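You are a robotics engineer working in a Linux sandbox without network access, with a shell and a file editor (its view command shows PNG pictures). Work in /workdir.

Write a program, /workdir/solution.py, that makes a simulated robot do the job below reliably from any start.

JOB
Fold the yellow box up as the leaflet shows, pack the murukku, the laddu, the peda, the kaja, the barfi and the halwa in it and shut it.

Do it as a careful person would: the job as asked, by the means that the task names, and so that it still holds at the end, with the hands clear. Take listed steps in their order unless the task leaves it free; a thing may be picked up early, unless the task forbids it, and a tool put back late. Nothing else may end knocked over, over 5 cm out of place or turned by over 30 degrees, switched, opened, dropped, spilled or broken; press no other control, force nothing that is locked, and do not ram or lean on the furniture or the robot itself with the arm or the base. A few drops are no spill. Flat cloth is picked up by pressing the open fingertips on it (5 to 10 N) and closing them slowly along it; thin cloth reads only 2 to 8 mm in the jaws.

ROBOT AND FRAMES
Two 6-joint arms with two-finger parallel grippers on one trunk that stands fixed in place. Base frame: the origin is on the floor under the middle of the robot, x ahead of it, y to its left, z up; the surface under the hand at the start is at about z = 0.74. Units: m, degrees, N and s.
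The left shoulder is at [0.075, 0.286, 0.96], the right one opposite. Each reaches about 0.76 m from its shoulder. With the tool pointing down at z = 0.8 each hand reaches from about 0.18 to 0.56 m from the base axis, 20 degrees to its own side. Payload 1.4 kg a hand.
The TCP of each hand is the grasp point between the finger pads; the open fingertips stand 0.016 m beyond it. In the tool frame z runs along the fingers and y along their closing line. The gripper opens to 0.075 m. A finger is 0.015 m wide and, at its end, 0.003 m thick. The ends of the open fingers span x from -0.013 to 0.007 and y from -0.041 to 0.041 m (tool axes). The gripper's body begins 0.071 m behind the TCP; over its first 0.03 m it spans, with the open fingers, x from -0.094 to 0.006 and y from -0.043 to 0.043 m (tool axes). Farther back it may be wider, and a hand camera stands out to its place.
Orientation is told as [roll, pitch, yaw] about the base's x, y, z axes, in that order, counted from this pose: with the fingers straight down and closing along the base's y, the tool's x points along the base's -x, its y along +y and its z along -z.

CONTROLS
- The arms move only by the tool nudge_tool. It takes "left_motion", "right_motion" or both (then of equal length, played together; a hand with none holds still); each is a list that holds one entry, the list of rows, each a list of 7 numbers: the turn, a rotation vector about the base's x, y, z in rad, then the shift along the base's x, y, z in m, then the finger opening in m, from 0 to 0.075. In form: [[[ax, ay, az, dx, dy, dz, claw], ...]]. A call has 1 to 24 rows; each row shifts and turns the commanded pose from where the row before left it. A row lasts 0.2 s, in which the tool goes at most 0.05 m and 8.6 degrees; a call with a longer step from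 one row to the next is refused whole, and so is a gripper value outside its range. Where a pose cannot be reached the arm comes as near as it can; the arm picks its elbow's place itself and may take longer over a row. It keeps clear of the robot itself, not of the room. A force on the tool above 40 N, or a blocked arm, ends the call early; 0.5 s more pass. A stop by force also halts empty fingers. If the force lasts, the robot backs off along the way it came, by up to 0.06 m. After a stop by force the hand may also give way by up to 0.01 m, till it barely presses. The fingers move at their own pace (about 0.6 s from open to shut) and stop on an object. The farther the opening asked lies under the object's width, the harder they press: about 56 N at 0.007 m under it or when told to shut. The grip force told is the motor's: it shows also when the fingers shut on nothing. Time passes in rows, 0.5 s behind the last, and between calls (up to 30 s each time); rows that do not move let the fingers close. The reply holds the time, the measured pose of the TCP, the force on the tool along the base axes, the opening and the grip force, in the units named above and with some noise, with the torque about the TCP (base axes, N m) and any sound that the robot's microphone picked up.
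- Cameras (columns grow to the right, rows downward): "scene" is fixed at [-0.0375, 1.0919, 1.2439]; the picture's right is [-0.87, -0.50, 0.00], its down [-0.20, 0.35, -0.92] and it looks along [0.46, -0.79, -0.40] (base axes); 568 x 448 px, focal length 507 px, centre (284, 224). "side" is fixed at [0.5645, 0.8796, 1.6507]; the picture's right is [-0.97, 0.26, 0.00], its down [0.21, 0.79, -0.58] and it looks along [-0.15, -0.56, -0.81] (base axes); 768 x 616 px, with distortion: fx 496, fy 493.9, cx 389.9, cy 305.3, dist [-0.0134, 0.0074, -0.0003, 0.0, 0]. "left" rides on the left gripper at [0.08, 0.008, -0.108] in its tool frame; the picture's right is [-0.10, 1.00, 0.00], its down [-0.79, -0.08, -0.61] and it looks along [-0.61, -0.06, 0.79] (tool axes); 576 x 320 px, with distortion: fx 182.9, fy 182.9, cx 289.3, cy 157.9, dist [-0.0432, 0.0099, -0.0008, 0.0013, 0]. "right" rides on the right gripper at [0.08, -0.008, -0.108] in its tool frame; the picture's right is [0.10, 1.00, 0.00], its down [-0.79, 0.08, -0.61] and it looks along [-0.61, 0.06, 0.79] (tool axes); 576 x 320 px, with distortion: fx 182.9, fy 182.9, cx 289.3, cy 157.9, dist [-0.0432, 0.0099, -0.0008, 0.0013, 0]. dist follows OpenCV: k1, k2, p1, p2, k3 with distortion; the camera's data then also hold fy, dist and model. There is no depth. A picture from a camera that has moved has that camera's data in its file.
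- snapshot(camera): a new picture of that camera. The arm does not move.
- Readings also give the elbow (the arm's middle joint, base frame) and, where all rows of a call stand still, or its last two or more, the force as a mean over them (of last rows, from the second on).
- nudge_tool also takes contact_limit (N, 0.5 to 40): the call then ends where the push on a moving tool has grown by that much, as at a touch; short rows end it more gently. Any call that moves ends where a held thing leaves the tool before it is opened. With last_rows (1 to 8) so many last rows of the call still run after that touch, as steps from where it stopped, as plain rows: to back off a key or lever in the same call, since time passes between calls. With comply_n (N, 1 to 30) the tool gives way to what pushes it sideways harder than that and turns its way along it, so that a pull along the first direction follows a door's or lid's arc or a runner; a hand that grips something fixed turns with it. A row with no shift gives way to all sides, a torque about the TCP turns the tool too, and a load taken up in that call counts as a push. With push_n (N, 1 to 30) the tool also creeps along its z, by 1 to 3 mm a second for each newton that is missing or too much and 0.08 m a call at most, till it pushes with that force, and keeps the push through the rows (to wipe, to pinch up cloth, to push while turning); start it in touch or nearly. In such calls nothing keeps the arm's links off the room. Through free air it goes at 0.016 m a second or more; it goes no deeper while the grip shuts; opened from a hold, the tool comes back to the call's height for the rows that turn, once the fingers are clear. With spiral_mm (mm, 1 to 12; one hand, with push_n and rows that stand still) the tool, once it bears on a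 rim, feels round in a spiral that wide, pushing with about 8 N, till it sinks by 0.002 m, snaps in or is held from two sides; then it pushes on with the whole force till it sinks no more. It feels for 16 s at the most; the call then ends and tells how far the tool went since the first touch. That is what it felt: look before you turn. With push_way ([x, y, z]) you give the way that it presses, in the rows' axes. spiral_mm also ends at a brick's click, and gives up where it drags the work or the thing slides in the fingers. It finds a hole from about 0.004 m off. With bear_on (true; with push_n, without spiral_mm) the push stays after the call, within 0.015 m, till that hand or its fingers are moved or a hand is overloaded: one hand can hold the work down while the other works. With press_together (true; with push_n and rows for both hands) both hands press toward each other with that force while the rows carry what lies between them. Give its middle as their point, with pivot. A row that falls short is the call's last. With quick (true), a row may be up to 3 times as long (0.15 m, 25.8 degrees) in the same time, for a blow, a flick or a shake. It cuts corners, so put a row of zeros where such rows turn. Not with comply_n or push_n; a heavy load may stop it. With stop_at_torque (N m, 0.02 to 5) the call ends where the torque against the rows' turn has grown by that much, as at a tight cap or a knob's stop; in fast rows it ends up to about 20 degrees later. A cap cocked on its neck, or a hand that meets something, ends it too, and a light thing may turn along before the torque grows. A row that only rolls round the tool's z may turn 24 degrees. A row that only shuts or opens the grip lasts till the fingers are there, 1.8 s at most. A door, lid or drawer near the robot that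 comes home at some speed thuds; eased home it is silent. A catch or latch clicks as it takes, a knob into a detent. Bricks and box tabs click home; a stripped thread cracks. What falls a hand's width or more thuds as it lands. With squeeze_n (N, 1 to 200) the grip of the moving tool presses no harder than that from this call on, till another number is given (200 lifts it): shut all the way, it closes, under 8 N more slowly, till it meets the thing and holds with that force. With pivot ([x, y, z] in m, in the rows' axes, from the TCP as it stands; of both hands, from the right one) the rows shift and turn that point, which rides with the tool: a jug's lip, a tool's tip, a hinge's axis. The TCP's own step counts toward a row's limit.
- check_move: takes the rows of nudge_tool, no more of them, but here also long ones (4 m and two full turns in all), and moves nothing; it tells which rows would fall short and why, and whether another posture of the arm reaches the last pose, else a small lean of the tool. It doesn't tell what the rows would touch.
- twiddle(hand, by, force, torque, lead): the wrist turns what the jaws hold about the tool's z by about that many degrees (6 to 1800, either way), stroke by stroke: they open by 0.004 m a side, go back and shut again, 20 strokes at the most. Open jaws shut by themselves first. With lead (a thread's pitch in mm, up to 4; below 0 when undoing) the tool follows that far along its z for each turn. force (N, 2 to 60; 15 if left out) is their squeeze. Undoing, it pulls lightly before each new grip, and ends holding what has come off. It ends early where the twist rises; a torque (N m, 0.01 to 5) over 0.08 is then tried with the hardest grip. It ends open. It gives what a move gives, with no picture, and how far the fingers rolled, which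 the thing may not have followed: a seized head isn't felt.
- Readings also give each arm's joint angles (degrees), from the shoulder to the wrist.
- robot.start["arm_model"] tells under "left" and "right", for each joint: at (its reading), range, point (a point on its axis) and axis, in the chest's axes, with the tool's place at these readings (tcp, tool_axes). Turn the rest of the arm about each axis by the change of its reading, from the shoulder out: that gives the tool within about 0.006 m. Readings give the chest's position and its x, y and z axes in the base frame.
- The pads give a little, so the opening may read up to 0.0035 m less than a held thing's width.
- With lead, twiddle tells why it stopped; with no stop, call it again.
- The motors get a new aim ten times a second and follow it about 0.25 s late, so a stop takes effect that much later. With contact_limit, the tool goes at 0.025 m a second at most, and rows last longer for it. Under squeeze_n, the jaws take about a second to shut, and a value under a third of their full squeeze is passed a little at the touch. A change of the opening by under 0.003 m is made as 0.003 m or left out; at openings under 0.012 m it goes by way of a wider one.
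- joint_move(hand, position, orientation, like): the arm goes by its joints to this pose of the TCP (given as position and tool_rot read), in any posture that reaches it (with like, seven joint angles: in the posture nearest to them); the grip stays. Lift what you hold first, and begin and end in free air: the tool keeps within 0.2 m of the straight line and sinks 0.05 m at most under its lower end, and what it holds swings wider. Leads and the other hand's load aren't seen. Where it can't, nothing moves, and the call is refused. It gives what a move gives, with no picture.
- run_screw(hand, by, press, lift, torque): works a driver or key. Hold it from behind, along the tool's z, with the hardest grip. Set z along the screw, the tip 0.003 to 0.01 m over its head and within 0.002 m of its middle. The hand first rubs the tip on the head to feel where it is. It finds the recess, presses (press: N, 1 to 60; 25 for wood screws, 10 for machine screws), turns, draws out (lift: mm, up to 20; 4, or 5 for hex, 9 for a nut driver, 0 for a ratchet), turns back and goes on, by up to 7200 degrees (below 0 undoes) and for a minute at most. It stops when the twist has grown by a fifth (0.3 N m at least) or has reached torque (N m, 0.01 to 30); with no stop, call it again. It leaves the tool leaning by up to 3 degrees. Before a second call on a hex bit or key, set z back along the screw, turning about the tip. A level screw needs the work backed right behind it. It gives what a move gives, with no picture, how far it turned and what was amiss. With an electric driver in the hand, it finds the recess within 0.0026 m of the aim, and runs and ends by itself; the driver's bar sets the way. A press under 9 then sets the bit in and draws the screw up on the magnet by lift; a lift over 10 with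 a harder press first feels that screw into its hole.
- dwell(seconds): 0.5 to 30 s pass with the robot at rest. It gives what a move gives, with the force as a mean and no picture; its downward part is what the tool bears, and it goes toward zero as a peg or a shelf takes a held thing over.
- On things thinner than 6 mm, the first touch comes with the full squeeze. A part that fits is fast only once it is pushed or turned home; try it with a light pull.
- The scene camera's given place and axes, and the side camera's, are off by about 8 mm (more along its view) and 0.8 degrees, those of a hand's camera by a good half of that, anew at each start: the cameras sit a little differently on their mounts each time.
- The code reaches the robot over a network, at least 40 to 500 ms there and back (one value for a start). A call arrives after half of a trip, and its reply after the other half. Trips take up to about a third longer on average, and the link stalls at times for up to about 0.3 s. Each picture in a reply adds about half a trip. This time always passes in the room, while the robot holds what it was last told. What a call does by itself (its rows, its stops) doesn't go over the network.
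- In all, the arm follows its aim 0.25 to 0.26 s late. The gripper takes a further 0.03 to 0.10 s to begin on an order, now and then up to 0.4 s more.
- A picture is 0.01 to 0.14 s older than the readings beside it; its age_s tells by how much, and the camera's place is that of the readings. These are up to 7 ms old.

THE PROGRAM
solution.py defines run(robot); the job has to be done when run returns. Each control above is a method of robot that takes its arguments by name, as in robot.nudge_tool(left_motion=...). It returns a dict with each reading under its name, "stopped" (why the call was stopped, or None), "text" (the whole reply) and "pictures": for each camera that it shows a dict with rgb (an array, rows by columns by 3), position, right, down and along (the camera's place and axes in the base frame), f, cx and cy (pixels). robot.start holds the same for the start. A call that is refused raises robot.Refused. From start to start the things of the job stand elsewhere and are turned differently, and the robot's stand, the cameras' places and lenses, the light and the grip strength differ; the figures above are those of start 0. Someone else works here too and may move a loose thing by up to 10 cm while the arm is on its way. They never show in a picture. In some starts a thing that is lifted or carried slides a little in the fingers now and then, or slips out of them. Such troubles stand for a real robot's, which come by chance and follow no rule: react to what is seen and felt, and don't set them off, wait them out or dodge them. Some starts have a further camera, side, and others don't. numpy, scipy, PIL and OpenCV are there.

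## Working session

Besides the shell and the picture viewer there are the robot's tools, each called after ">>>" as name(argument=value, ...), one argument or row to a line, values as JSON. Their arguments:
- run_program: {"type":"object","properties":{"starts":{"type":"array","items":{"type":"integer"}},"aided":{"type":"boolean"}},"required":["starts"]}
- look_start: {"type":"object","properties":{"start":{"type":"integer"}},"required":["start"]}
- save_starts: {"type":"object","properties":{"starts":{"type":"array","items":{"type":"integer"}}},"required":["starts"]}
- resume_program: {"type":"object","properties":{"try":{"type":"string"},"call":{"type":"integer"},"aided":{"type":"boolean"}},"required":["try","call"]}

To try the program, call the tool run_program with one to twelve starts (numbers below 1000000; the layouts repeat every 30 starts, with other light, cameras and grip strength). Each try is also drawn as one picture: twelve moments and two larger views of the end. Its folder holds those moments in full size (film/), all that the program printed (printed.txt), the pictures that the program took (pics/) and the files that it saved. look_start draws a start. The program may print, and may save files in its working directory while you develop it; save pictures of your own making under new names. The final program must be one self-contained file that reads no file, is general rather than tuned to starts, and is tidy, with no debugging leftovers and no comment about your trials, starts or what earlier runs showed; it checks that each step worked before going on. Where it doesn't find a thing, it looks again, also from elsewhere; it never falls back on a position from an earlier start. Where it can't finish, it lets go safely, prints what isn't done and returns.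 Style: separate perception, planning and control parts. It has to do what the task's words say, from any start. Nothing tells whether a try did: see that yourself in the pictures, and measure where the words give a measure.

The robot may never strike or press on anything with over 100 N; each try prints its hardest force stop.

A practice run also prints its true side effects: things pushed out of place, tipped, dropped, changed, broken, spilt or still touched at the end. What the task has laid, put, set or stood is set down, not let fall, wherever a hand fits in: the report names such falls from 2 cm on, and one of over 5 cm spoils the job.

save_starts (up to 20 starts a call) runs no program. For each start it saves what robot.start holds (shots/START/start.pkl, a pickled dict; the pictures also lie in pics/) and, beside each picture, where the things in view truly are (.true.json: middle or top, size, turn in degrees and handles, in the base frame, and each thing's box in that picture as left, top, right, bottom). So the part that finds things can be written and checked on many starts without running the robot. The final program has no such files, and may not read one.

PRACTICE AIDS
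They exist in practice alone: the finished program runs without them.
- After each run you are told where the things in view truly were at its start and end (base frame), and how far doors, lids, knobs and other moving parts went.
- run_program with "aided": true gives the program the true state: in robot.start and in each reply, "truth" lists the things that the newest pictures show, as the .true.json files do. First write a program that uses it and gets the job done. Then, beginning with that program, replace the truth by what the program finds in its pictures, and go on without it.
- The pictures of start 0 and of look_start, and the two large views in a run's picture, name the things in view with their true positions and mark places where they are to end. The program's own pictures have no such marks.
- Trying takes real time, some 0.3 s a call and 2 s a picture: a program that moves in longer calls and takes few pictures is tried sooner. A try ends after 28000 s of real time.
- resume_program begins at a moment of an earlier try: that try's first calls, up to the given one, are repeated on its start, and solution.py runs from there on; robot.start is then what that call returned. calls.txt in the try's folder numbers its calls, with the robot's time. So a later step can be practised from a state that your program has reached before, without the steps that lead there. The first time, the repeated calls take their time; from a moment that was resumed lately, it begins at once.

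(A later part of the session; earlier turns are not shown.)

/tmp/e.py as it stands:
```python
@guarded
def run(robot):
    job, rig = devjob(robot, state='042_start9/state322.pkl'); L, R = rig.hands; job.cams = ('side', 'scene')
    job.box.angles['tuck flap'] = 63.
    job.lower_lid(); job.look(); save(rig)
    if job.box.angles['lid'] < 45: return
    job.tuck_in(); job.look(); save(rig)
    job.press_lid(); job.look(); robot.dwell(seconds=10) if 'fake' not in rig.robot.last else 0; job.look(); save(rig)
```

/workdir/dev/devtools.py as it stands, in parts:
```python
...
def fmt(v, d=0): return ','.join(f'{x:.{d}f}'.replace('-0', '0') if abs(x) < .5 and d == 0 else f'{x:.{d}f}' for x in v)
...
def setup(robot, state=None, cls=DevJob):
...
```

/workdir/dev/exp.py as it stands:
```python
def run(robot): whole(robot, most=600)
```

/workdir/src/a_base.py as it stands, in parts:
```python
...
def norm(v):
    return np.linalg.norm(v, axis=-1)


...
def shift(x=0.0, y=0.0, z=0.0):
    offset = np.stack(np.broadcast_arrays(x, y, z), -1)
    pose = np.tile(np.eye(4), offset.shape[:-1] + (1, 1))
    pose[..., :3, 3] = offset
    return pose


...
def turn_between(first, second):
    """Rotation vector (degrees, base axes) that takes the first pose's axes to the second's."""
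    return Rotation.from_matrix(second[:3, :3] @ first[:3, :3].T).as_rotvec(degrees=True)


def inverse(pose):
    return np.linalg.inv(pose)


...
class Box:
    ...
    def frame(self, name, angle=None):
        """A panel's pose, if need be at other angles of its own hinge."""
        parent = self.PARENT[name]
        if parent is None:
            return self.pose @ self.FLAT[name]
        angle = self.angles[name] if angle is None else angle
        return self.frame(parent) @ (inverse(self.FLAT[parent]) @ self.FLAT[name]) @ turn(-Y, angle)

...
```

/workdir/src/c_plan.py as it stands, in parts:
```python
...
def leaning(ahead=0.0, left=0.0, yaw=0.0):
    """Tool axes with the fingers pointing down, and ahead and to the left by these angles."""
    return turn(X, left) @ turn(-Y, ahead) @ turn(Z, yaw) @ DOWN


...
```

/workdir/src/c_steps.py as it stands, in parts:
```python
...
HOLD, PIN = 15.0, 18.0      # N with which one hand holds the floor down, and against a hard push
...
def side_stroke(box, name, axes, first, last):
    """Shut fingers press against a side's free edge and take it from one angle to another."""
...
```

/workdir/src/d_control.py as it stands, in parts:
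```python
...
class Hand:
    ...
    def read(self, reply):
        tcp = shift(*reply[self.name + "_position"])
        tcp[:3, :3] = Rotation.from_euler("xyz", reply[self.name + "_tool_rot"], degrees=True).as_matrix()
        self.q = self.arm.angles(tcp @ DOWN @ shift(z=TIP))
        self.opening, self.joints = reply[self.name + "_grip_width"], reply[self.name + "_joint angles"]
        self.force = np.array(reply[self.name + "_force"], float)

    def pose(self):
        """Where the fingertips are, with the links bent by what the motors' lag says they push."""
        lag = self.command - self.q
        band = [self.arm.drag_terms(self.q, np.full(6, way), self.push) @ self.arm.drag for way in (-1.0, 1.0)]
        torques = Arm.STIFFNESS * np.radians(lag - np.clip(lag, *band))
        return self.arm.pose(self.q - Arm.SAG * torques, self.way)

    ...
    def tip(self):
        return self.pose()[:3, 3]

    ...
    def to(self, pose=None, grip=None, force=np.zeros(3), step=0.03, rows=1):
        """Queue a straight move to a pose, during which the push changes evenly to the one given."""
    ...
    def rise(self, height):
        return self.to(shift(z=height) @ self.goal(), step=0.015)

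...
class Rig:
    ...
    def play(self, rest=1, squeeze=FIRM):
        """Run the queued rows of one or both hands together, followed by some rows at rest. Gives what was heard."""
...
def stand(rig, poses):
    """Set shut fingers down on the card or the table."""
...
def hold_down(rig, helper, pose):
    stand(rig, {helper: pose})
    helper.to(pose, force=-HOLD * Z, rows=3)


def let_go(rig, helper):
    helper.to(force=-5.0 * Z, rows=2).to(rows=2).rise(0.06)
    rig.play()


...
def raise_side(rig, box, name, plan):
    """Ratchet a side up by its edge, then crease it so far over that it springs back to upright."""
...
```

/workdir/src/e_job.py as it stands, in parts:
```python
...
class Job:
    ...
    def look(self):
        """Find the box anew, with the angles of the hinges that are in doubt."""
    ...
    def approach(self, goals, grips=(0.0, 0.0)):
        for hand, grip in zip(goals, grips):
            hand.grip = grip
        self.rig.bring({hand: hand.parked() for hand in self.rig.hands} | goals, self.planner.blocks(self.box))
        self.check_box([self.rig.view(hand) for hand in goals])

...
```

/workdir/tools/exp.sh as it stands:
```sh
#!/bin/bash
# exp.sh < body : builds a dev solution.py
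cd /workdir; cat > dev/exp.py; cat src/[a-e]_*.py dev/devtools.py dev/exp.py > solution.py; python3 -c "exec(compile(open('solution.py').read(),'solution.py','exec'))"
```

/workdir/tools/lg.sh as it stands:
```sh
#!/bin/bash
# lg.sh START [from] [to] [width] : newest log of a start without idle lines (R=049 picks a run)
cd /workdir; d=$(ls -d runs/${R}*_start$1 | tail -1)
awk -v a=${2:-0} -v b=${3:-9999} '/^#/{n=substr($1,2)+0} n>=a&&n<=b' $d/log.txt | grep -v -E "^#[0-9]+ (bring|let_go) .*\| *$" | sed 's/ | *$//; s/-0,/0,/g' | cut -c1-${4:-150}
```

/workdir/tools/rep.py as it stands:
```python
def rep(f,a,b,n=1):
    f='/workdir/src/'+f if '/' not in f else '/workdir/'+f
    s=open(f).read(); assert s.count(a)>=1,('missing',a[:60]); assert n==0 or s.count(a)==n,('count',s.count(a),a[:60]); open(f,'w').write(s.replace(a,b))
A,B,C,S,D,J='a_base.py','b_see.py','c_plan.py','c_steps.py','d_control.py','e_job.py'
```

```bash
cd /workdir && for s in 9 3; do for k in rs ls fw wt lfe; do echo -n "$k $(grep -v LOOK runs/051_start$s/log.txt | grep -o " $k=[-0-9]*" | cut -d= -f2 | sort -n | tail -1); "; done; echo; done; for s in 9 3 0 1; do echo == $s; R=051 tools/lg.sh $s 0 200 140 | grep -B1 "/24 t" | grep -v '^--' | head -14; done
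```

```text
rs 155; ls 150; fw 92; wt 51; lfe 160; 
rs 158; ls 146; fw 66; wt 7; lfe 160; 
== 9
#58 raise_side l 0,25,5 e -4,1,-2 F -2,10,17 r -30,-152,0 e -2,0,1 F 0,-13,0 | 357,145,1 
#59 13/24 t6.0 r -30,-151,12 e 2,58,31 F 0,3,-0 | 358,141,1 rs=5 
#110 raise_side l -30,152,0 e 0,1,-1 F -1,13,1 r -30,-25,5 e -3,-1,-1 F -1,-10,14
#111 13/24 t6.0 l -30,151,12 e 0,0,-1 F 0,12,-2 | 360,139,1 ls=13 
#112 24/24 t6.1 l -30,148,21 e 0,1,-3 F 0,13,-2 | ls=21 
#113 24/24 t6.6 l -30,148,21 e 1,0,-1 F 1,13,0 | ls=24 
== 3
#50 raise_side l -30,25,5 e -2,2,0 F -2,11,19 r -30,-152,1 e -5,1,2 F -3,-14,0 | rs=1 
#51 13/24 t6.0 r -30,-151,12 e 2,92,55 F 0,0,-1 | 367,172,5 rs=0 
#64 raise_side l -30,25,5 e -3,1,0 F -1,10,17 r -30,-152,1 e -7,2,0 F 0,-13,-2 | 367,173,4 
#65 13/24 t6.0 r -30,-151,12 e -6,6,10 F 0,-11,-3 | rs=24 
#102 raise_side l -30,152,0 e -3,-3,0 F 1,13,3 r -60,-25,5 e -1,-5,-1 F 0,-10,15 | 369,167,4 
#103 13/24 t6.0 l -30,151,12 e -2,-3,1 F 0,12,-4 | ls=14 
#104 24/24 t5.8 l -30,148,21 e -2,-3,-1 F -1,13,-1 | ls=24 
== 0
#49 raise_side l -30,25,5 e -3,1,0 F -1,9,15 r -30,-152,1 e -5,2,0 F 0,-12,-1 | 364,131,-2 
#50 13/24 t6.0 r -30,-151,13 e 9,94,53 F -1,1,0 | 365,126,-2 
#74 raise_side l -30,25,5 e -1,2,-1 F -2,9,16 r -30,-152,1 e -5,2,1 F 0,-11,-1
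#75 13/24 t6.0 r -30,-151,13 e 11,93,52 F 0,1,0 | 370,127,0 
#99 raise_side l 0,25,5 e -2,-1,-1 F -1,9,17 r -30,-152,0 e -3,2,1 F 1,-11,0 | 370,135,-1 
#100 13/24 t6.0 r -30,-151,12 e 7,88,47 F 0,0,1 | 371,132,-1 
#113 raise_side l 0,25,5 e -2,0,-1 F -1,10,16 r -30,-152,0 e -3,2,1 F -1,-13,-1 | 371,132,-1 
#114 13/24 t6.0 r -30,-151,12 e 7,85,43 F 0,1,0 | 371,128,-1 
#127 raise_side l -30,25,5 e -2,0,0 F -2,9,14 r -30,-152,3 e -6,2,1 F 0,-13,-1 | 371,129,-1 
#128 13/24 t6.0 r -30,-151,14 e 18,102,63 F 0,0,0 | 371,125,-1 
#152 raise_side l 0,25,5 e -1,0,-1 F -1,8,16 r -30,-152,0 e -4,3,1 F -1,-12,-1
#153 13/24 t6.0 r -30,-151,12 e 7,89,47 F 0,0,1 | 371,131,0 
#166 raise_side l 0,25,5 e -1,0,-1 F -1,9,17 r -30,-152,0 e -4,2,1 F -1,-13,-1 | 371,131,0 
#167 13/24 t6.0 r -30,-151,12 e 8,87,47 F 0,0,0 | 371,127,0 
== 1
#52 raise_side l 0,25,5 e -2,1,-1 F 1,10,18 r -30,-152,2 e -6,4,0 F -1,-14,-1
#53 13/24 t6.0 r -30,-151,14 e -4,102,66 F 1,0,-1 | 356,229,8 
#78 raise_side l -30,25,5 e -1,0,-1 F 2,9,17 r -30,-152,2 e -6,3,0 F -1,-13,-1
#79 13/24 t6.0 r -30,-151,14 e -2,105,72 F 0,1,-1 | 364,229,3 
#92 raise_side l 0,25,5 e -5,-8,-1 F 1,4,12 r -30,-152,2 e 2,91,40 F -1,-1,0 | 361,220,3 
#93 13/24 t6.0 r -30,-151,13 e 4,101,62 F 1,1,-1 | 360,219,3 
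#117 raise_side l -30,25,5 e -1,-4,-1 F 1,5,13 r -30,-152,2 e -3,89,34 F 0,0,-2 | 366,226,1 
#118 13/24 t6.0 r -30,-151,14 e 4,103,64 F 0,-1,-1 | 366,225,1 
#142 raise_side l -60,25,5 e -1,-4,-1 F 2,5,13 r -30,-152,2 e -4,86,29 F 0,1,-1 | 368,226,0 
#143 13/24 t6.0 r -30,-151,14 e 4,103,64 F 0,0,-1
#156 raise_side l -30,25,5 e 0,-3,-1 F 2,7,15 r -30,-152,2 e 3,91,39 F -1,-2,0 | 367,224,0 
#157 13/24 t6.0 r -30,-151,13 e 4,103,62 F 0,0,-1
#181 raise_side l -60,25,5 e 1,0,-1 F 2,9,17 r -30,-152,3 e -7,3,1 F 0,-12,-1 | 371,244,1 
#182 13/24 t6.0 r -30,-151,14 e 7,102,81 F 1,0,-2 | 369,239,1 rs=1 
```

```bash
cd /workdir && tools/exp.sh <<'E'
def run(robot):
    job, rig = setup(robot, '051_start0/state42.pkl'); spy=rig.robot; name='right side'
    out_=open('exp.txt','w')
    for down,P,ahead,lean in ((4,12,0,2),(10,12,0,2),(10,12,20,2),(10,12,0,-3),(10,12,0,8)):
        box=job.box; plan=job.planner.raise_side(box,name); (w,path),(h,(hold,))=plan.items()
        out=box.frame(name,0.)[:3,0]; axes=box.pose@leaning(ahead,lean); p0=side_stroke(box,name,axes,0,24).poses[0]
        job.approach({w:shift(*(.008*out+.05*Z))@p0,h:shift(z=.05)@hold}); hold_down(rig,h,hold); stand(rig,{w:shift(*(.008*out))@p0})
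        txt=f'down {down} P {P} ahead {ahead} lean {lean}\n'
        def show(tag):
            I=inverse(box.pose); a,b=I@p0,I@w.pose()
            return f"  {tag} e {fmt((b-a)[:3,3]*1000,1)} rot {fmt(turn_between(a,b),1)} F {fmt(I[:3,:3]@w.force,1)} rs {spy.now.get(name,{}).get('now')} y {spy.pose()[1,3]*1000:.0f}\n"
        txt+=show('stand')
        if down>4:
            w.to(p0,force=-6*out-2*Z,rows=3).to(rows=2).to(force=-3*out-down*Z,rows=3); rig.play(); txt+=show('seat')
        else: w.to(p0,force=-3*out-down*Z,rows=2)
        w.to(force=-P*out-down*Z,rows=4); h.to(force=.7*P*out-PIN*Z,rows=len(w.rows)); rig.play(); txt+=show('push')
        for up in (-2,-.5,1,2.5,4,5.5,7,8.5):
            w.to(force=-P*out+up*Z,rows=2); rig.play(); txt+=show(up)
            if w.tip()[2]-p0[2,3]>.0075: break
        if norm(w.tip()-p0[:3,3])<.02:
            w.to(rows=8); rig.play(); txt+=show('wait')
        w.to(shift(*(.016*out+(w.tip()[2]-p0[2,3])*Z))@p0,rows=5); h.to(force=-HOLD*Z,rows=4); rig.play(); w.rise(.04); let_go(rig,h)
        print(txt,end='',file=out_,flush=True); job.look()
E
```

```text
(no output)
```

>>> resume_program(
  try="051_start0",
  call=42,
  aided=true,
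)

```text
start 0: the program crashed; ended at 122 s after 19 calls; force stops 0; side effects: none; picture: runs/052_start0/film.png
truly, at the start (base frame, m): yellow box middle [0.322, 0.145, 0.741], turned -96.0 degrees; murukku middle [0.346, -0.096, 0.753], turned -106.0 degrees; yellow box inside top [0.323, 0.144, 0.743], turned -96.0 degrees; laddu middle [0.344, -0.186, 0.761], turned -99.0 degrees; peda middle [0.432, -0.097, 0.753], turned -92.0 degrees; kaja middle [0.43, -0.187, 0.753], turned -85.0 degrees; barfi middle [0.518, -0.099, 0.753], turned -78.0 degrees; halwa middle [0.516, -0.189, 0.754], turned -71.0 degrees; yellow box right side middle [0.309, 0.023, 0.741], turned to 0.0 degrees (shut 90.0, open 0.0); pink tray middle [0.431, -0.142, 0.747], turned -91.0 degrees; yellow box right front ear middle [0.197, 0.035, 0.741], turned to -0.0 degrees (shut 90.0, open 0.0); yellow box front wall middle [0.21, 0.156, 0.741], turned to -0.0 degrees (shut 90.0, open 0.0); yellow box wall top middle [0.181, 0.159, 0.741], turned to -0.0 degrees (shut 90.0, open 0.0); yellow box inner wall middle [0.153, 0.162, 0.741], turned to -0.0 degrees (shut 90.0, open 0.0); yellow box right back ear middle [0.42, 0.012, 0.741], turned to 0.0 degrees (shut 90.0, open 0.0); dishcloth middle [0.356, -0.447, 0.759], its own corners [[0.314, -0.424, 0.741], [0.311, -0.503, 0.747], [0.453, -0.494, 0.742], [0.5, -0.372, 0.741]], 27% lying open
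truly, at the end (base frame, m): yellow box middle [0.364, 0.127, 0.742], turned -92.0 degrees; murukku middle [0.346, -0.096, 0.753], turned -106.0 degrees; yellow box inside top [0.366, 0.127, 0.743], turned -92.0 degrees; laddu middle [0.344, -0.186, 0.761], turned -99.0 degrees; peda middle [0.432, -0.097, 0.753], turned -92.0 degrees; kaja middle [0.43, -0.187, 0.753], turned -85.0 degrees; barfi middle [0.518, -0.099, 0.753], turned -78.0 degrees; halwa middle [0.516, -0.189, 0.754], turned -71.0 degrees; yellow box left side middle [0.367, 0.249, 0.742], turned to 0.0 degrees (shut 90.0, open 0.0); yellow box right side middle [0.361, 0.005, 0.741], turned to -0.0 degrees (shut 90.0, open 0.0); yellow box left front ear middle [0.255, 0.252, 0.742], turned to 0.0 degrees (shut 90.0, open 0.0); yellow box front wall middle [0.252, 0.13, 0.742], turned to 0.0 degrees (shut 90.0, open 0.0); yellow box right back ear middle [0.472, 0.002, 0.742], turned to 0.0 degrees (shut 90.0, open 0.0); yellow box back wall middle [0.476, 0.124, 0.742], turned to 0.0 degrees (shut 90.0, open 0.0); yellow box wall top middle [0.223, 0.131, 0.742], turned to 0.0 degrees (shut 90.0, open 0.0); yellow box right front ear middle [0.248, 0.008, 0.742], turned to 0.0 degrees (shut 90.0, open 0.0)
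truly, parts that move: yellow box right side turns from 90 (shut) to 0 (open) degrees: 0 at the start, 0 to 9.1 on the way, -0 at the end; yellow box right front ear turns from 90 (shut) to 0 (open) degrees: -0 at the start, -0 to -0 on the way, 0 at the end; yellow box front wall turns from 90 (shut) to 0 (open) degrees: -0 at the start, -0 to -0 on the way, 0 at the end; yellow box wall top turns from 90 (shut) to 0 (open) degrees: -0 at the start, -0 to -0 on the way, 0 at the end; yellow box inner wall turns from 90 (shut) to 0 (open) degrees: -0 at the start, -0 to -0 on the way, 0 at the end; yellow box right back ear turns from 90 (shut) to 0 (open) degrees: 0 at the start, 0 to 0 on the way, 0 at the end; yellow box left side turns from 90 (shut) to 0 (open) degrees: 0 at the start, 0 to 0 on the way, 0 at the end; yellow box left front ear turns from 90 (shut) to 0 (open) degrees: -0 at the start, -0 to -0 on the way, 0 at the end
Traceback (most recent call last):
  File "solution.py", line 2105, in run
    box=job.box; plan=job.planner.raise_side(box,name); (w,path),(h,(hold,))=plan.items()
                      ~~~~~~~~~~~~~~~~~~~~~~^^^^^^^^^^
  File "solution.py", line 1118, in raise_side
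    return self.with_hold(box, stroke, ahead / 60, force, (name,), [(u, -side * 0.025) for u in (-0.06, -0.03, 0.0)], "raise the " + name)
           ~~~~~~~~~~~~~~^^^^^^^^^^^^^^^^^^^^^^^^^^^^^^^^^^^^^^^^^^^^^^^^^^^^^^^^^^^^^^^^^^^^^^^^^^^^^^^^^^^^^^^^^^^^^^^^^^^^^^^^^^^^^^^^^
  File "solution.py", line 1110, in with_hold
    return best_pair([(Options(worker, stroke.poses, costs, self.blocks(box, touched), stroke.grips, force),
  File "solution.py", line 781, in best_pair
    raise Failure("the hands have no room to " + task)
<run_path>.Failure: the hands have no room to raise the right side
```

```bash
cd /workdir && cat runs/052*/exp.txt
```

```text
down 4 P 12 ahead 0 lean 2
  stand e -1.0,-8.4,0.0 rot -0.1,-0.1,-0.1 F -0.8,-0.2,9.2 rs 0.0 y 130
  push e -2.8,1.4,1.3 rot -0.1,0.2,-0.5 F -0.5,-12.4,-0.1 rs 0.1 y 131
  -2 e -2.1,2.0,1.3 rot 0.1,0.1,-0.5 F -0.2,-12.1,-0.7 rs 0.2 y 131
  -0.5 e -1.7,2.6,1.7 rot 0.1,-0.1,-0.5 F 2.2,-11.7,-1.4 rs 0.8 y 131
  1 e -1.5,2.6,3.2 rot 0.1,-0.0,-0.5 F 1.0,-10.6,-2.2 rs 2.4 y 131
  2.5 e -1.6,2.6,6.0 rot -0.1,0.2,-0.5 F 1.6,-11.0,-2.4 rs 5.5 y 131
  4 e -1.9,2.9,9.1 rot -0.1,0.4,-0.5 F 0.5,-10.3,-2.4 rs 9.1 y 131
  wait e 2.0,6.5,2.9 rot 1.4,-0.5,0.2 F 0.4,0.5,1.6 rs -0.0 y 127
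```

```bash
cd /workdir && python3 - <<'E'
exec(open('/workdir/tools/rep.py').read())
X='dev/exp.py'
rep(X,"box=job.box; plan=job.planner.raise_side(box,name); (w,path),(h,(hold,))=plan.items()","box=job.box; hold=box.pose@hold0")
rep(X,"    for down,P","    (w,path),(h,(hold,))=job.planner.raise_side(job.box,name).items(); hold0=inverse(job.box.pose)@hold\n    for down,P")
rep(X,"w.to(rows=8)","w.to(force=w.push,rows=8)")
E
cp dev/exp.py /tmp/e.py; tools/exp.sh < /tmp/e.py
```

```text
(no output)
```

>>> resume_program(
  try="051_start0",
  call=42,
  aided=true,
)

```text
start 0: the program ran to its end; ended at 286 s after 100 calls; force stops 0; side effects: none; picture: runs/053_start0/film.png
truly, at the start (base frame, m): yellow box middle [0.322, 0.145, 0.741], turned -96.0 degrees; murukku middle [0.346, -0.096, 0.753], turned -106.0 degrees; yellow box inside top [0.323, 0.144, 0.743], turned -96.0 degrees; laddu middle [0.344, -0.186, 0.761], turned -99.0 degrees; peda middle [0.432, -0.097, 0.753], turned -92.0 degrees; kaja middle [0.43, -0.187, 0.753], turned -85.0 degrees; barfi middle [0.518, -0.099, 0.753], turned -78.0 degrees; halwa middle [0.516, -0.189, 0.754], turned -71.0 degrees; yellow box right side middle [0.309, 0.023, 0.741], turned to 0.0 degrees (shut 90.0, open 0.0); pink tray middle [0.431, -0.142, 0.747], turned -91.0 degrees; yellow box right front ear middle [0.197, 0.035, 0.741], turned to -0.0 degrees (shut 90.0, open 0.0); yellow box front wall middle [0.21, 0.156, 0.741], turned to -0.0 degrees (shut 90.0, open 0.0); yellow box wall top middle [0.181, 0.159, 0.741], turned to -0.0 degrees (shut 90.0, open 0.0); yellow box inner wall middle [0.153, 0.162, 0.741], turned to -0.0 degrees (shut 90.0, open 0.0); yellow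 box right back ear middle [0.42, 0.012, 0.741], turned to 0.0 degrees (shut 90.0, open 0.0); dishcloth middle [0.356, -0.447, 0.759], its own corners [[0.314, -0.424, 0.741], [0.311, -0.503, 0.747], [0.453, -0.494, 0.742], [0.5, -0.372, 0.741]], 27% lying open
truly, at the end (base frame, m): yellow box middle [0.365, 0.134, 0.742], turned -92.0 degrees; murukku middle [0.346, -0.096, 0.753], turned -106.0 degrees; yellow box inside top [0.366, 0.134, 0.743], turned -92.0 degrees; laddu middle [0.344, -0.186, 0.761], turned -99.0 degrees; peda middle [0.432, -0.098, 0.753], turned -92.0 degrees; kaja middle [0.43, -0.188, 0.753], turned -85.0 degrees; barfi middle [0.518, -0.099, 0.753], turned -78.0 degrees; halwa middle [0.516, -0.189, 0.754], turned -71.0 degrees; yellow box left side middle [0.369, 0.256, 0.742], turned to 0.0 degrees (shut 90.0, open 0.0); yellow box right side middle [0.36, 0.012, 0.741], turned to -0.0 degrees (shut 90.0, open 0.0); yellow box front wall middle [0.252, 0.138, 0.742], turned to 0.0 degrees (shut 90.0, open 0.0); yellow box left front ear middle [0.257, 0.26, 0.742], turned to 0.0 degrees (shut 90.0, open 0.0); yellow box right back ear middle [0.472, 0.008, 0.742], turned to 0.0 degrees (shut 90.0, open 0.0); yellow box back wall middle [0.477, 0.13, 0.742], turned to 0.0 degrees (shut 90.0, open 0.0); yellow box wall top middle [0.223, 0.139, 0.742], turned to -0.0 degrees (shut 90.0, open 0.0); yellow box right front ear middle [0.248, 0.016, 0.742], turned to 0.0 degrees (shut 90.0, open 0.0)
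truly, parts that move: yellow box right side turns from 90 (shut) to 0 (open) degrees: 0 at the start, 0 to 10.7 on the way, -0 at the end; yellow box right front ear turns from 90 (shut) to 0 (open) degrees: -0 at the start, -0 to -0 on the way, 0 at the end; yellow box front wall turns from 90 (shut) to 0 (open) degrees: -0 at the start, -0 to -0 on the way, 0 at the end; yellow box wall top turns from 90 (shut) to 0 (open) degrees: -0 at the start, -0 to -0 on the way, -0 at the end; yellow box inner wall turns from 90 (shut) to 0 (open) degrees: -0 at the start, -0 to -0 on the way, -0 at the end; yellow box right back ear turns from 90 (shut) to 0 (open) degrees: 0 at the start, 0 to 0 on the way, 0 at the end; yellow box left side turns from 90 (shut) to 0 (open) degrees: -0 at the start, -0 to -0 on the way, 0 at the end; yellow box back wall turns from 90 (shut) to 0 (open) degrees: -0 at the start, -0 to -0 on the way, 0 at the end
```

```bash
cd /workdir && cat runs/053*/exp.txt
```

```text
down 4 P 12 ahead 0 lean 2
  stand e -1.0,-8.5,0.0 rot -0.1,-0.1,-0.1 F -1.5,0.1,9.9 rs 0.0 y 130
  push e -3.1,1.7,1.3 rot 0.2,0.1,-0.5 F 0.3,-13.9,-0.1 rs 0.1 y 131
  -2 e -2.3,2.3,1.3 rot 0.3,0.0,-0.5 F 0.8,-12.1,-0.9 rs 0.3 y 131
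  -0.5 e -2.5,2.2,4.3 rot 0.0,0.3,-0.5 F -0.1,-11.8,-1.6 rs 3.6 y 131
  1 e -2.0,2.6,4.5 rot 0.1,0.2,-0.5 F 0.8,-10.8,-1.3 rs 4.0 y 131
  2.5 e -2.2,2.7,6.2 rot -0.1,0.5,-0.5 F 2.1,-10.9,-1.9 rs 5.7 y 131
  4 e -2.1,3.1,9.0 rot 0.1,0.3,-0.5 F 0.5,-10.6,-3.2 rs 8.9 y 131
  wait e -2.3,3.1,9.5 rot -0.1,0.5,-0.5 F 0.6,-11.0,-4.1 rs 9.5 y 131
down 10 P 12 ahead 0 lean 2
  stand e -0.4,-8.2,0.0 rot -0.1,-0.2,-0.3 F 0.5,0.3,8.0 rs -0.0 y 131
  seat e 0.5,3.4,0.4 rot 1.0,-0.1,-0.3 F 0.5,-3.6,11.9 rs -0.0 y 131
  push e -1.8,1.9,0.3 rot 0.3,0.3,-0.5 F 0.1,-14.5,5.0 rs -0.0 y 131
  -2 e -0.1,3.4,2.6 rot 0.5,0.1,-0.6 F 1.7,-12.6,-1.6 rs 2.0 y 131
  -0.5 e 0.1,3.4,2.8 rot 0.4,0.1,-0.6 F 1.8,-11.2,-1.8 rs 2.4 y 131
  1 e -0.3,3.7,4.8 rot 0.3,0.2,-0.6 F 1.7,-11.3,-2.2 rs 4.5 y 131
  2.5 e -0.2,3.6,7.0 rot 0.2,0.2,-0.6 F 1.6,-11.2,-2.2 rs 7.1 y 131
  4 e -0.2,3.5,8.2 rot 0.2,0.2,-0.7 F 1.1,-10.6,-2.9 rs 8.5 y 131
  wait e -0.4,3.6,8.7 rot 0.2,0.3,-0.7 F 1.5,-10.6,-3.5 rs 9.2 y 131
down 10 P 12 ahead 20 lean 2
  stand e 0.8,-9.1,0.4 rot 0.1,-0.2,-0.3 F 0.9,-0.6,8.2 rs -0.0 y 131
  seat e -1.0,4.7,0.5 rot 1.3,-0.1,0.0 F 0.9,-3.5,10.8 rs -0.0 y 132
  push e -2.9,2.5,-0.6 rot 0.5,0.2,-0.2 F 1.0,-12.3,2.9 rs 0.0 y 132
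  -2 e -3.6,3.2,0.3 rot 0.8,0.5,-0.1 F -0.5,-12.4,-0.8 rs 0.1 y 132
  -0.5 e -3.7,3.2,0.6 rot 0.8,0.5,-0.1 F -1.0,-11.9,-1.4 rs 0.3 y 132
  1 e -3.8,3.1,1.1 rot 0.6,0.6,-0.2 F -0.9,-11.9,-1.7 rs 1.1 y 132
  2.5 e -4.2,3.1,2.3 rot 0.6,0.6,-0.2 F -1.8,-10.9,-1.9 rs 2.4 y 132
  4 e -4.4,3.1,5.0 rot 0.2,0.4,-0.2 F -2.5,-11.8,-3.0 rs 5.4 y 132
  5.5 e -4.4,3.0,6.4 rot 0.2,0.3,-0.1 F -2.2,-12.3,-2.4 rs 7.1 y 132
  7 e -4.4,3.4,8.9 rot 0.2,0.3,-0.0 F -2.4,-13.1,-3.2 rs 10.0 y 132
  wait e -4.2,3.4,9.5 rot 0.2,0.2,-0.0 F -2.4,-11.9,-3.4 rs 10.5 y 132
down 10 P 12 ahead 0 lean -3
  stand e -0.6,-9.2,0.0 rot -0.3,-0.2,-0.3 F -0.4,0.3,9.9 rs 0.0 y 132
  seat e -2.2,2.1,0.2 rot 0.6,0.4,-0.4 F -0.2,-3.6,12.2 rs -0.0 y 133
  push e -4.4,1.4,0.3 rot 0.1,0.7,-0.7 F -0.6,-12.7,3.4 rs -0.0 y 133
  -2 e -1.8,3.3,0.5 rot 0.5,0.1,-0.8 F 1.8,-10.7,-1.5 rs 0.1 y 133
  -0.5 e -2.1,2.8,4.0 rot 0.2,0.5,-0.7 F 0.7,-10.5,-1.4 rs 3.9 y 133
  1 e -2.1,2.9,4.9 rot 0.2,0.5,-0.7 F 1.3,-10.6,-1.5 rs 4.6 y 133
  2.5 e -2.4,2.9,7.6 rot 0.1,0.6,-0.7 F 0.7,-9.8,-3.6 rs 7.6 y 133
  wait e -2.4,3.4,9.2 rot 0.1,0.6,-0.7 F 1.3,-9.5,-3.0 rs 9.6 y 133
down 10 P 12 ahead 0 lean 8
  stand e -0.3,-10.1,-0.1 rot -0.4,-0.1,-0.4 F -0.6,-0.9,9.6 rs 0.3 y 133
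  seat e 1.7,4.3,-0.2 rot 1.1,-0.2,-0.2 F 0.7,-1.5,11.2 rs -0.0 y 134
  push e -0.7,3.1,-0.6 rot 0.6,0.1,-0.3 F -0.6,-12.2,3.3 rs 0.1 y 134
  -2 e 1.2,4.1,0.4 rot 0.8,-0.3,-0.4 F 2.3,-11.1,-1.5 rs 0.4 y 134
  -0.5 e 0.9,4.0,1.9 rot 0.5,0.0,-0.5 F 1.6,-10.9,-2.2 rs 2.2 y 134
  1 e 1.3,4.3,4.2 rot 0.6,-0.0,-0.6 F 1.5,-10.7,-2.3 rs 4.6 y 134
  2.5 e 1.4,4.4,6.7 rot 0.6,-0.1,-0.9 F 1.0,-9.8,-3.6 rs 7.5 y 134
  4 e 1.1,4.7,8.9 rot 0.6,0.0,-0.9 F 0.5,-10.0,-3.2 rs 10.0 y 134
  wait e 1.0,4.6,9.6 rot 0.5,0.1,-0.9 F 2.0,-10.4,-2.6 rs 10.7 y 134
```

```bash
cd /workdir && python3 - <<'E'
exec(open('/workdir/tools/rep.py').read())
X='dev/exp.py'
rep(X,"((4,12,0,2),(10,12,0,2),(10,12,20,2),(10,12,0,-3),(10,12,0,8))","((4,12,0,2),(10,12,0,2),(10,12,20,2),(10,12,0,8),(10,12,0,14),(10,12,20,10))")
rep(X,"txt+=show('stand')","pass"); rep(X,"; txt+=show('seat')",""); rep(X,"; txt+=show(up)","")
rep(X,"(-2,-.5,1,2.5,4,5.5,7,8.5)","(-1,1,2.5,4,5,6,7,8,9)"); rep(X,">.0075: break",">.009: break")
rep(X,"""        if norm(w.tip()-p0[:3,3])<.02:
            w.to(force=w.push,rows=8); rig.play(); txt+=show('wait')
""","""        txt+=show(up)
        for p in (10.5,9,8,7,6,5,4):
            if norm(w.tip()-p0[:3,3])>.02 or spy.now[name]['now']<3: break
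            up+=.3; w.to(force=-p*out+up*Z,rows=2); h.to(force=.6*p*out-PIN*Z,rows=2); rig.play(); txt+=show(f'P{p}')
""")
E
cp dev/exp.py /tmp/e.py; tools/exp.sh < /tmp/e.py
```

```text
(no output)
```

>>> resume_program(
  try="051_start0",
  call=42,
  aided=true,
)

```text
start 0: the program crashed; ended at 323 s after 126 calls; force stops 0; side effects: snack box is still touched; picture: runs/054_start0/film.png
truly, at the start (base frame, m): yellow box middle [0.322, 0.145, 0.741], turned -96.0 degrees; murukku middle [0.346, -0.096, 0.753], turned -106.0 degrees; yellow box inside top [0.323, 0.144, 0.743], turned -96.0 degrees; laddu middle [0.344, -0.186, 0.761], turned -99.0 degrees; peda middle [0.432, -0.097, 0.753], turned -92.0 degrees; kaja middle [0.43, -0.187, 0.753], turned -85.0 degrees; barfi middle [0.518, -0.099, 0.753], turned -78.0 degrees; halwa middle [0.516, -0.189, 0.754], turned -71.0 degrees; yellow box right side middle [0.309, 0.023, 0.741], turned to 0.0 degrees (shut 90.0, open 0.0); pink tray middle [0.431, -0.142, 0.747], turned -91.0 degrees; yellow box right front ear middle [0.197, 0.035, 0.741], turned to -0.0 degrees (shut 90.0, open 0.0); yellow box front wall middle [0.21, 0.156, 0.741], turned to -0.0 degrees (shut 90.0, open 0.0); yellow box wall top middle [0.181, 0.159, 0.741], turned to -0.0 degrees (shut 90.0, open 0.0); yellow box inner wall middle [0.153, 0.162, 0.741], turned to -0.0 degrees (shut 90.0, open 0.0); yellow box right back ear middle [0.42, 0.012, 0.741], turned to 0.0 degrees (shut 90.0, open 0.0); dishcloth middle [0.356, -0.447, 0.759], its own corners [[0.314, -0.424, 0.741], [0.311, -0.503, 0.747], [0.453, -0.494, 0.742], [0.5, -0.372, 0.741]], 27% lying open
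truly, at the end (base frame, m): yellow box middle [0.365, 0.131, 0.741], turned -92.0 degrees; murukku middle [0.346, -0.096, 0.753], turned -106.0 degrees; yellow box inside top [0.367, 0.131, 0.743], turned -92.0 degrees; laddu middle [0.344, -0.186, 0.761], turned -99.0 degrees; peda middle [0.432, -0.097, 0.753], turned -92.0 degrees; kaja middle [0.43, -0.187, 0.753], turned -85.0 degrees; barfi middle [0.518, -0.099, 0.753], turned -78.0 degrees; halwa middle [0.516, -0.189, 0.754], turned -71.0 degrees; yellow box right side middle [0.361, 0.009, 0.742], turned to 0.0 degrees (shut 90.0, open 0.0); yellow box front wall middle [0.253, 0.134, 0.742], turned to 0.1 degrees (shut 90.0, open 0.0); yellow box right front ear middle [0.249, 0.012, 0.742], turned to 0.0 degrees (shut 90.0, open 0.0); yellow box left side middle [0.368, 0.253, 0.742], turned to 0.2 degrees (shut 90.0, open 0.0); yellow box wall top middle [0.224, 0.135, 0.742], turned to -0.0 degrees (shut 90.0, open 0.0); yellow box left front ear middle [0.256, 0.256, 0.742], turned to 0.0 degrees (shut 90.0, open 0.0); yellow box inner wall middle [0.195, 0.136, 0.742], turned to -0.0 degrees (shut 90.0, open 0.0); yellow box right back ear middle [0.473, 0.006, 0.742], turned to 0.0 degrees (shut 90.0, open 0.0)
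truly, parts that move: yellow box right side turns from 90 (shut) to 0 (open) degrees: 0 at the start, 0 to 12.8 on the way, 0 at the end; yellow box right front ear turns from 90 (shut) to 0 (open) degrees: -0 at the start, -0 to -0 on the way, 0 at the end; yellow box front wall turns from 90 (shut) to 0 (open) degrees: -0 at the start, -0 to 0.2 on the way, 0.1 at the end; yellow box wall top turns from 90 (shut) to 0 (open) degrees: -0 at the start, -0 to -0 on the way, -0 at the end; yellow box inner wall turns from 90 (shut) to 0 (open) degrees: -0 at the start, -0 to -0 on the way, -0 at the end; yellow box right back ear turns from 90 (shut) to 0 (open) degrees: 0 at the start, 0 to 0 on the way, 0 at the end; yellow box left side turns from 90 (shut) to 0 (open) degrees: -0 at the start, -0 to 0.2 on the way, 0.2 at the end; yellow box back wall turns from 90 (shut) to 0 (open) degrees: -0 at the start, -0 to -0 on the way, 0 at the end
Traceback (most recent call last):
  File "solution.py", line 2124, in run
    up+=.3; w.to(force=-p*out+up*Z,rows=2); h.to(force=.6*p*out-PIN*Z,rows=2); rig.play(); txt+=show(f'P{p}')
                                                                               ~~~~~~~~^^
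  File "solution.py", line 2021, in play
    try: heard = Rig.play(s, rest, squeeze)
                 ~~~~~~~~^^^^^^^^^^^^^^^^^^
  File "solution.py", line 1379, in play
    raise Failure(f"the move was stopped: {reply['stopped'] or reply[short[0]]}")
<run_path>.Failure: the move was stopped: stopped in row 3 (right hand): the arm was blocked; the commanded pose is now the measured one
```

```bash
cd /workdir && cat runs/054*/exp.txt
```

```text
down 4 P 12 ahead 0 lean 2
  push e -3.0,1.3,0.9 rot -0.0,0.3,-0.6 F -0.1,-13.1,0.2 rs 0.1 y 131
  5 e -2.4,3.4,11.5 rot -0.0,0.5,-0.5 F 0.7,-10.5,-2.9 rs 12.3 y 131
  P10.5 e -3.6,5.2,12.0 rot 0.4,0.8,-0.4 F -0.3,-6.8,-3.5 rs 12.5 y 131
  P9 e 11.1,43.3,21.5 rot 9.2,-2.5,1.0 F 0.6,0.6,-0.2 rs 0.0 y 131
down 10 P 12 ahead 0 lean 2
  push e -1.8,2.0,-0.0 rot 0.1,0.2,-0.4 F -0.5,-13.9,2.6 rs -0.0 y 131
  5 e -0.1,3.8,10.7 rot 0.1,0.2,-0.7 F 0.9,-11.0,-3.3 rs 11.5 y 131
  P10.5 e -1.4,5.9,11.2 rot 0.6,0.4,-0.5 F 1.8,-7.0,-2.7 rs 11.7 y 131
  P9 e 7.9,39.8,17.6 rot 8.3,-2.0,1.1 F 0.9,-0.1,-0.2 rs 0.0 y 131
down 10 P 12 ahead 20 lean 2
  push e -1.6,2.7,-0.5 rot 0.6,0.4,-0.4 F 1.4,-11.6,2.0 rs -0.0 y 132
  9 e -2.9,3.8,11.5 rot -0.3,0.2,-0.1 F -1.2,-12.3,-3.3 rs 12.8 y 133
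  P10.5 e 35.1,95.6,75.8 rot 19.2,-8.9,1.6 F 0.4,0.8,0.6 rs 0.0 y 130
down 10 P 12 ahead 0 lean 8
  push e 0.1,2.6,-0.6 rot 0.2,0.2,-0.3 F 1.1,-12.1,4.3 rs 0.1 y 131
  5 e 1.4,4.4,10.8 rot 0.1,0.1,-0.8 F 1.4,-11.2,-2.9 rs 12.6 y 131
  P10.5 e 0.2,6.1,11.7 rot 0.6,0.5,-0.6 F 1.3,-7.0,-2.8 rs 12.6 y 131
  P9 e 10.7,42.4,24.2 rot 9.0,-2.6,1.2 F 0.1,0.1,-0.2 rs 0.0 y 131
down 10 P 12 ahead 0 lean 14
  push e 0.7,3.8,-1.2 rot 0.6,-0.1,-0.3 F 0.3,-10.8,3.2 rs 0.0 y 131
  7 e 19.9,92.9,69.2 rot 20.2,-4.6,2.6 F 0.5,-0.2,-0.5 rs 0.0 y 130
```

```bash
cd /workdir && cat > tools/lg.sh <<'E'
#!/bin/bash
# lg.sh START [from] [to] [width] : newest log of a start without idle lines (R=049 picks a run; Q=1 drops follow steps' routine lines)
cd /workdir; d=$(ls -d runs/${R}*_start$1 | tail -1)
awk -v a=${2:-0} -v b=${3:-9999} '/^#/{n=substr($1,2)+0} n>=a&&n<=b' $d/log.txt | grep -v -E "^#[0-9]+ (bring|let_go|stand) .*\| *$|^PLAN (anchor|touch)|^#[0-9]+ glance${Q:+|^#[0-9]+ ([0-9]|slide|stand|let_go|carry|fold_ear|bring|raise_side|pick|put|bite|tip_over)}" | sed 's/ | *$//; s/-0,/0,/g' | cut -c1-${4:-150}
E
R=051 tools/lg.sh 9 58 140 120; R=051 Q=1 tools/lg.sh 9 141 320 140;  R=051 tools/lg.sh 9 321 400 140
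```

```text
#58 raise_side l 0,25,5 e -4,1,-2 F -2,10,17 r -30,-152,0 e -2,0,1 F 0,-13,0 | 357,145,1 
#59 13/24 t6.0 r -30,-151,12 e 2,58,31 F 0,3,-0 | 358,141,1 rs=5 
#60 raise_side l 0,25,5 e -1,-6,-2 F -1,-5,11 r -30,-168,43 e -3,1,0 F 2,2,-2 | 359,138,1 
#61 let_go l 0,25,65 e 1,-4,0 F -1,-1,-1 r -30,-168,83 e 1,3,2 F 0,0,-2 | 359,139,1 
#65 LOOK 297/305 367,139,1 e -1,0,0 rs=5(-0) rfe=0(+0) rbe=-0(-0)
PLAN raise the right side r0:0.35 l30:0.91 gap 37
#72 raise_side l -60,25,5 e -1,2,0 F -1,10,17 r -30,-152,0 e -4,0,1 F -1,-14,1
#73 13/30 t6.0 r -30,-150,12 e -2,7,14 F 1,-12,1 | rs=35 
#74 raise_side l -60,25,5 e 1,1,0 F -1,-3,13 r -30,-168,26 e -2,1,0 F 2,3,-2 | rs=27 
#75 raise_side r -30,-159,0 e 2,0,2 F -2,-2,0
#76 raise_side l -60,25,5 e -1,1,0 F -1,10,18 r -30,-151,0 e -2,3,7 F 0,-13,5 | rs=30 
#77 13/49 t6.0 r -30,-148,11 e 0,22,15 F 0,-7,1 | rs=62 
#78 49/49 t2.4 r -30,-126,35 e 1,4,-3 F -1,-4,-1 | rs=66 
#79 raise_side l -60,25,5 e 1,0,-1 F -2,-2,13 r -30,-167,35 e -1,0,-1 F 2,1,-1 | rs=34 
#80 raise_side r -30,-154,11 e 3,-2,2 F -2,-1,0
#81 raise_side l -60,25,5 e 0,2,0 F 1,8,19 r -30,-146,11 e 1,0,4 F -1,-11,6
#82 16/122 t5.0 r -30,-137,23 e 3,5,5 F 0,-5,0 | rs=52 
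#83 39/122 t4.2 r -30,-121,34 e 3,4,2 F -2,-7,0 | rs=72 
#84 59/122 t3.7 r -30,-103,38 e 3,-1,1 F -2,-6,0 | rs=88 
#85 80/122 t3.8 r -30,-90,36 e 2,-5,2 F -2,-7,2 | rs=100 
#86 94/122 t4.5 r -30,-81,33 e 2,-4,4 F -2,-6,3 | rs=112 
#87 107/122 t5.2 r -30,-75,28 e 2,-2,3 F -2,-6,4 | rs=129 
#88 122/122 t5.7 r -30,-69,20 e 2,-5,8 F -3,-5,7 | rbe=-2 rfe=-2 rs=136 
#89 122/122 t7.0 r -30,-69,20 e 0,-5,7 F -2,-5,8 | rbe=-6 rfe=-6 rs=138 
#90 122/122 t7.0 r -30,-69,20 e 0,-5,7 F -1,-5,9 | rbe=-8 rfe=-8 
#91 122/122 t7.0 r -30,-69,20 e 0,-5,7 F -1,-6,8 | rbe=-9 rfe=-9 rs=139 
#92 138 crease 9.0 r -30,-69,20 e 0,-4,6 F -3,-6,9 | rbe=-12 rfe=-12 rs=141 
#93 140 crease 11.0 r -30,-69,20 e 0,-4,6 F 1,-6,10 | rbe=-16 rfe=-16 rs=142 
#94 140 crease 13.0 r -30,-69,20 e 0,-3,4 F 0,-8,11 | rbe=-20 rfe=-20 rs=144 
#95 142 crease 15.0 r -30,-69,20 e 0,-2,3 F -1,-8,13 | rbe=-28 rfe=-28 rs=147 
#96 145 crease 17.0 r -30,-69,20 e -1,-2,3 F 1,-8,14 | rbe=-31 rfe=-31 rs=148 
#97 145 crease 19.0 r -30,-69,20 e -1,0,-1 F 1,-7,15 | rbe=-57 rfe=-57 rs=155 
#98 raise_side l -60,25,5 e 1,0,0 F -1,-2,13 r -30,-136,34 e -1,0,-1 F 1,2,0 | rbe=-33 rfe=-33 rs=90 
#103 LOOK 379/404 368,138,1 e 0,0,1 rs=89(-1) rfe=-34(-1) rbe=-33(-0)
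#103 DONE raise the right side t=189 real=168 cpu=21
PLAN raise the left side l0:1.00 r91:0.96 gap 25
#110 raise_side l -30,152,0 e 0,1,-1 F -1,13,1 r -30,-25,5 e -3,-1,-1 F -1,-10,14
#111 13/24 t6.0 l -30,151,12 e 0,0,-1 F 0,12,-2 | 360,139,1 ls=13 
#112 24/24 t6.1 l -30,148,21 e 0,1,-3 F 0,13,-2 | ls=21 
#113 24/24 t6.6 l -30,148,21 e 1,0,-1 F 1,13,0 | ls=24 
#114 raise_side l -30,168,20 e 1,2,0 F -1,0,1 r -30,-25,5 e -2,0,-1 F 1,3,12 | ls=7 
#115 raise_side l -30,160,0 e 1,3,1 F 0,1,1
#116 raise_side l -30,152,0 e 1,1,0 F -1,11,3 r -30,-25,5 e -3,-1,-2 F -2,-9,13 | ls=6 
#117 13/37 t6.0 l -30,150,12 e 1,0,0 F 0,12,-1 | ls=20 
#118 26/37 t6.0 l -30,145,22 e 1,1,-4 F 1,8,-4 | ls=29 
#119 35/37 t6.5 l -30,140,29 e 1,0,-1 F -1,8,-2 | ls=40 
#120 raise_side l -30,168,28 e 1,0,0 F 0,0,1 r -30,-25,5 e -1,0,-1 F 0,4,14 | ls=16 
#121 raise_side l -30,158,0 e 1,2,1 F 1,1,0
#122 raise_side l -30,150,0 e 0,2,0 F 0,13,4 r -30,-25,5 e -2,-1,-2 F 0,-7,14
#123 16/135 t5.0 l -30,144,14 e 1,1,-2 F 0,8,0 | ls=30 
#124 30/135 t5.2 l -30,137,23 e 1,3,-2 F 0,7,-1 | ls=43 
#125 42/135 t5.7 l -30,128,30 e 1,2,-1 F 0,7,0 | ls=57 
#126 56/135 t5.9 l -30,117,36 e 1,2,0 F 0,5,2 | ls=71 
#127 70/135 t6.2 l -30,105,38 e 1,-1,1 F 0,3,-2 | ls=89 
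#128 94/135 t5.9 l -30,89,36 e 0,0,0 F -2,3,4 | ls=108 
#129 116/135 t5.9 l -30,77,29 e 0,-1,1 F -1,3,3 | ls=130 
#130 135/135 t5.9 l -30,69,20 e -1,3,7 F -2,3,10 | lbe=-6 lfe=-6 ls=138 
#131 135/135 t6.9 l -30,69,20 e -1,3,6 F -2,3,11 | lbe=-13 lfe=-13 ls=141 
#132 135/135 t7.0 l -30,69,20 e -1,2,5 F -2,3,12 | lbe=-15 lfe=-15 ls=142 
#133 135/135 t7.0 l -30,69,20 e -1,2,5 F -2,4,12 | lbe=-16 lfe=-16 
#134 142 crease 9.0 l -30,69,20 e -1,3,5 F -1,5,12 | lbe=-18 lfe=-18 ls=143 
#135 143 crease 11.0 l -30,69,20 e -1,3,4 F -1,6,11 | lbe=-21 lfe=-21 ls=144 
#136 143 crease 13.0 l -30,69,20 e -2,2,3 F 0,6,14 | lbe=-26 lfe=-26 ls=146 
#137 146 crease 15.0 l -30,69,20 e -2,2,3 F -1,7,13 | lbe=-29 lfe=-29 ls=147 
#138 147 crease 17.0 l -30,69,20 e -2,1,1 F 0,7,14 | lbe=-37 lfe=-38 ls=150 
#139 raise_side l -30,136,34 e -1,2,0 F 2,0,-1 r -30,-25,5 e -1,0,-2 F 0,1,13 | lbe=-19 lfe=-19 ls=88 
#144 LOOK 367/447 369,139,1 e 0,1,1 ls=86(-2) lfe=-19(+1) lbe=-20(-0)
#144 DONE raise the left side t=263 real=237 cpu=23
PLAN fold the right front ear r82:0.50 l195:1.00 gap 34
PLAN slide the box l4:0.98 r3:0.96 gap 39
#156 LOOK 346/402 419,135,0 e -1,1,1 
PLAN fold the right front ear r64:0.51 l194:1.00 gap 33
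#174 LOOK 405/448 420,135,0 e 0,1,1 rs=84(-1) rfe=74(-1)
#174 DONE fold the right front ear t=329 real=294 cpu=29
PLAN fold the left front ear l74:0.92 r251:0.98 gap 30
#193 LOOK 340/438 420,135,0 e 0,1,0 ls=82(-1) lfe=127(+43) WRONG
#193 DONE fold the left front ear t=370 real=326 cpu=31
PLAN fold the right back ear r96:0.75 l199:1.00 gap 56
PLAN slide the box l2:0.98 r1:0.95 gap 25
#208 LOOK 338/407 365,133,1 e 0,1,0 
PLAN fold the right back ear r82:0.85 l199:1.00 gap 30
#231 LOOK 381/433 365,133,1 e 0,1,0 rs=74(-1) rbe=92(-2)
#231 DONE fold the right back ear t=444 real=389 cpu=36
PLAN fold the left back ear l20:0.93 r187:0.98 gap 26
#249 LOOK 358/413 365,133,1 e 0,1,0 ls=75(-1) lbe=82(+1)
PLAN fold the left back ear l5:0.98 r185:0.98 gap 34
#263 LOOK 318/408 365,133,1 e 0,1,0 ls=106(+30) lbe=13(-75) WRONG
#263 DONE fold the left back ear t=512 real=445 cpu=40
PLAN tip the box l 24 -0.24
PLAN move the box l0:0.99 r0:0.99 gap 63
#274 LOOK 389/447 442,127,-2 e 0,1,0 ls=87(-2) rs=90(-0)
PLAN tip the box l 24 -0.28
#284 LOOK 429/519 450,130,0 e 1,0,1 fw=22(+1) ls=85(-2) rs=81(+0)
PLAN move the box l0:0.99 r0:0.99 gap 71
#294 LOOK 399/452 449,130,0 e -1,1,0 ls=87(-2) rs=88(-0)
PLAN roll the front wall l24:0.91 r469:0.88 gap 13
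#300 roll_front l -197,54,16 e 1,3,0 F -9,2,2 r -20,-45,6 e 2,0,-1 F 3,-1,16 | 442,129,-1 fw=16 
#317 roll_front l -209,54,56 e 2,1,-1 F 1,0,-2 r -20,-45,6 e -1,1,-2 F -1,-2,14 | fw=49 iw=1 lfe=84 rfe=80 rs=82 wt=28 
#322 LOOK 517/631 454,129,-1 e 2,0,0 fw=47(-2) wt=25(-3) iw=27(+26) lfe=80(-4) rfe=76(-4) WRONG
PLAN move the box l0:0.99 r0:0.99 gap 71
#328 carry l 0,105,36 e 3,4,3 F -3,6,0 r 0,-105,36 e 4,0,3 F -2,-6,0 | 443,129,-2 fw=48 lfe=88 ls=92 rfe=88 rs=92 
#329 carry l 0,127,86 e 2,2,-1 F 0,-1,-2 r 0,-127,86 e 2,3,-2 F 0,0,-1 | lfe=86 ls=88 rfe=87 rs=90 
#333 LOOK 389/476 451,129,-2 e -1,1,1 ls=87(-2) rs=90(-0) rfe=81(-6)
PLAN roll the front wall l24:0.95 r475:0.70 gap 33
#335 STOP bring the move was stopped: row 4 (row 4: the arm would meet the other arm; short by 0.006 m and 2.0 degrees)
#335 FAIL the move was stopped: row 4 (row 4: the arm would meet the other arm; short by 0.006 m and 2.0 degrees)
#336 retreat l -117,54,179 e -2,2,5 F -1,0,-1 r -44,-78,192 e 0,3,0 F -1,0,-1
#341 LOOK 369/438 451,128,-2 e -1,1,1 rfe=81(-6)
PLAN roll the front wall l24:0.95 r475:0.70 gap 33
CRASH ~^^
  File "solution.py", line 1893, in close_front
    if roll_front(self.rig, self.box, plan):
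       ~~~~~~~~~~^^^^^^^^^^^^^^^^^^^^^^^^^^
  File "solution.py", line 1560, in roll_front
    poses, _, forces, grips = stroke = front_stroke(box, path[0], front_keys(box), depth)
                                                                  ~~~~~~~~~~^^^^^
  File "solution.py", line 920, in front_keys
    later = [(85, 8, 7, 1, 1, 0, 0), (91, 14, 13, 1, 1.5, 0, 0), (91, 50, 13, 1, 2, 0, 0.04)] * (top <= 25.0) + OVER
            ~~~~~~~~~~~~~~~~~~~~~~~~~~~~~~~~~~~~~~~~~~~~~~~~~~~~~~~~~~~~~~~~~~~~~~~~~~~~~~~~~~^~~~~~~~~~~~~~~
TypeError: can't multiply sequence by non-int of type 'numpy.bool'
```

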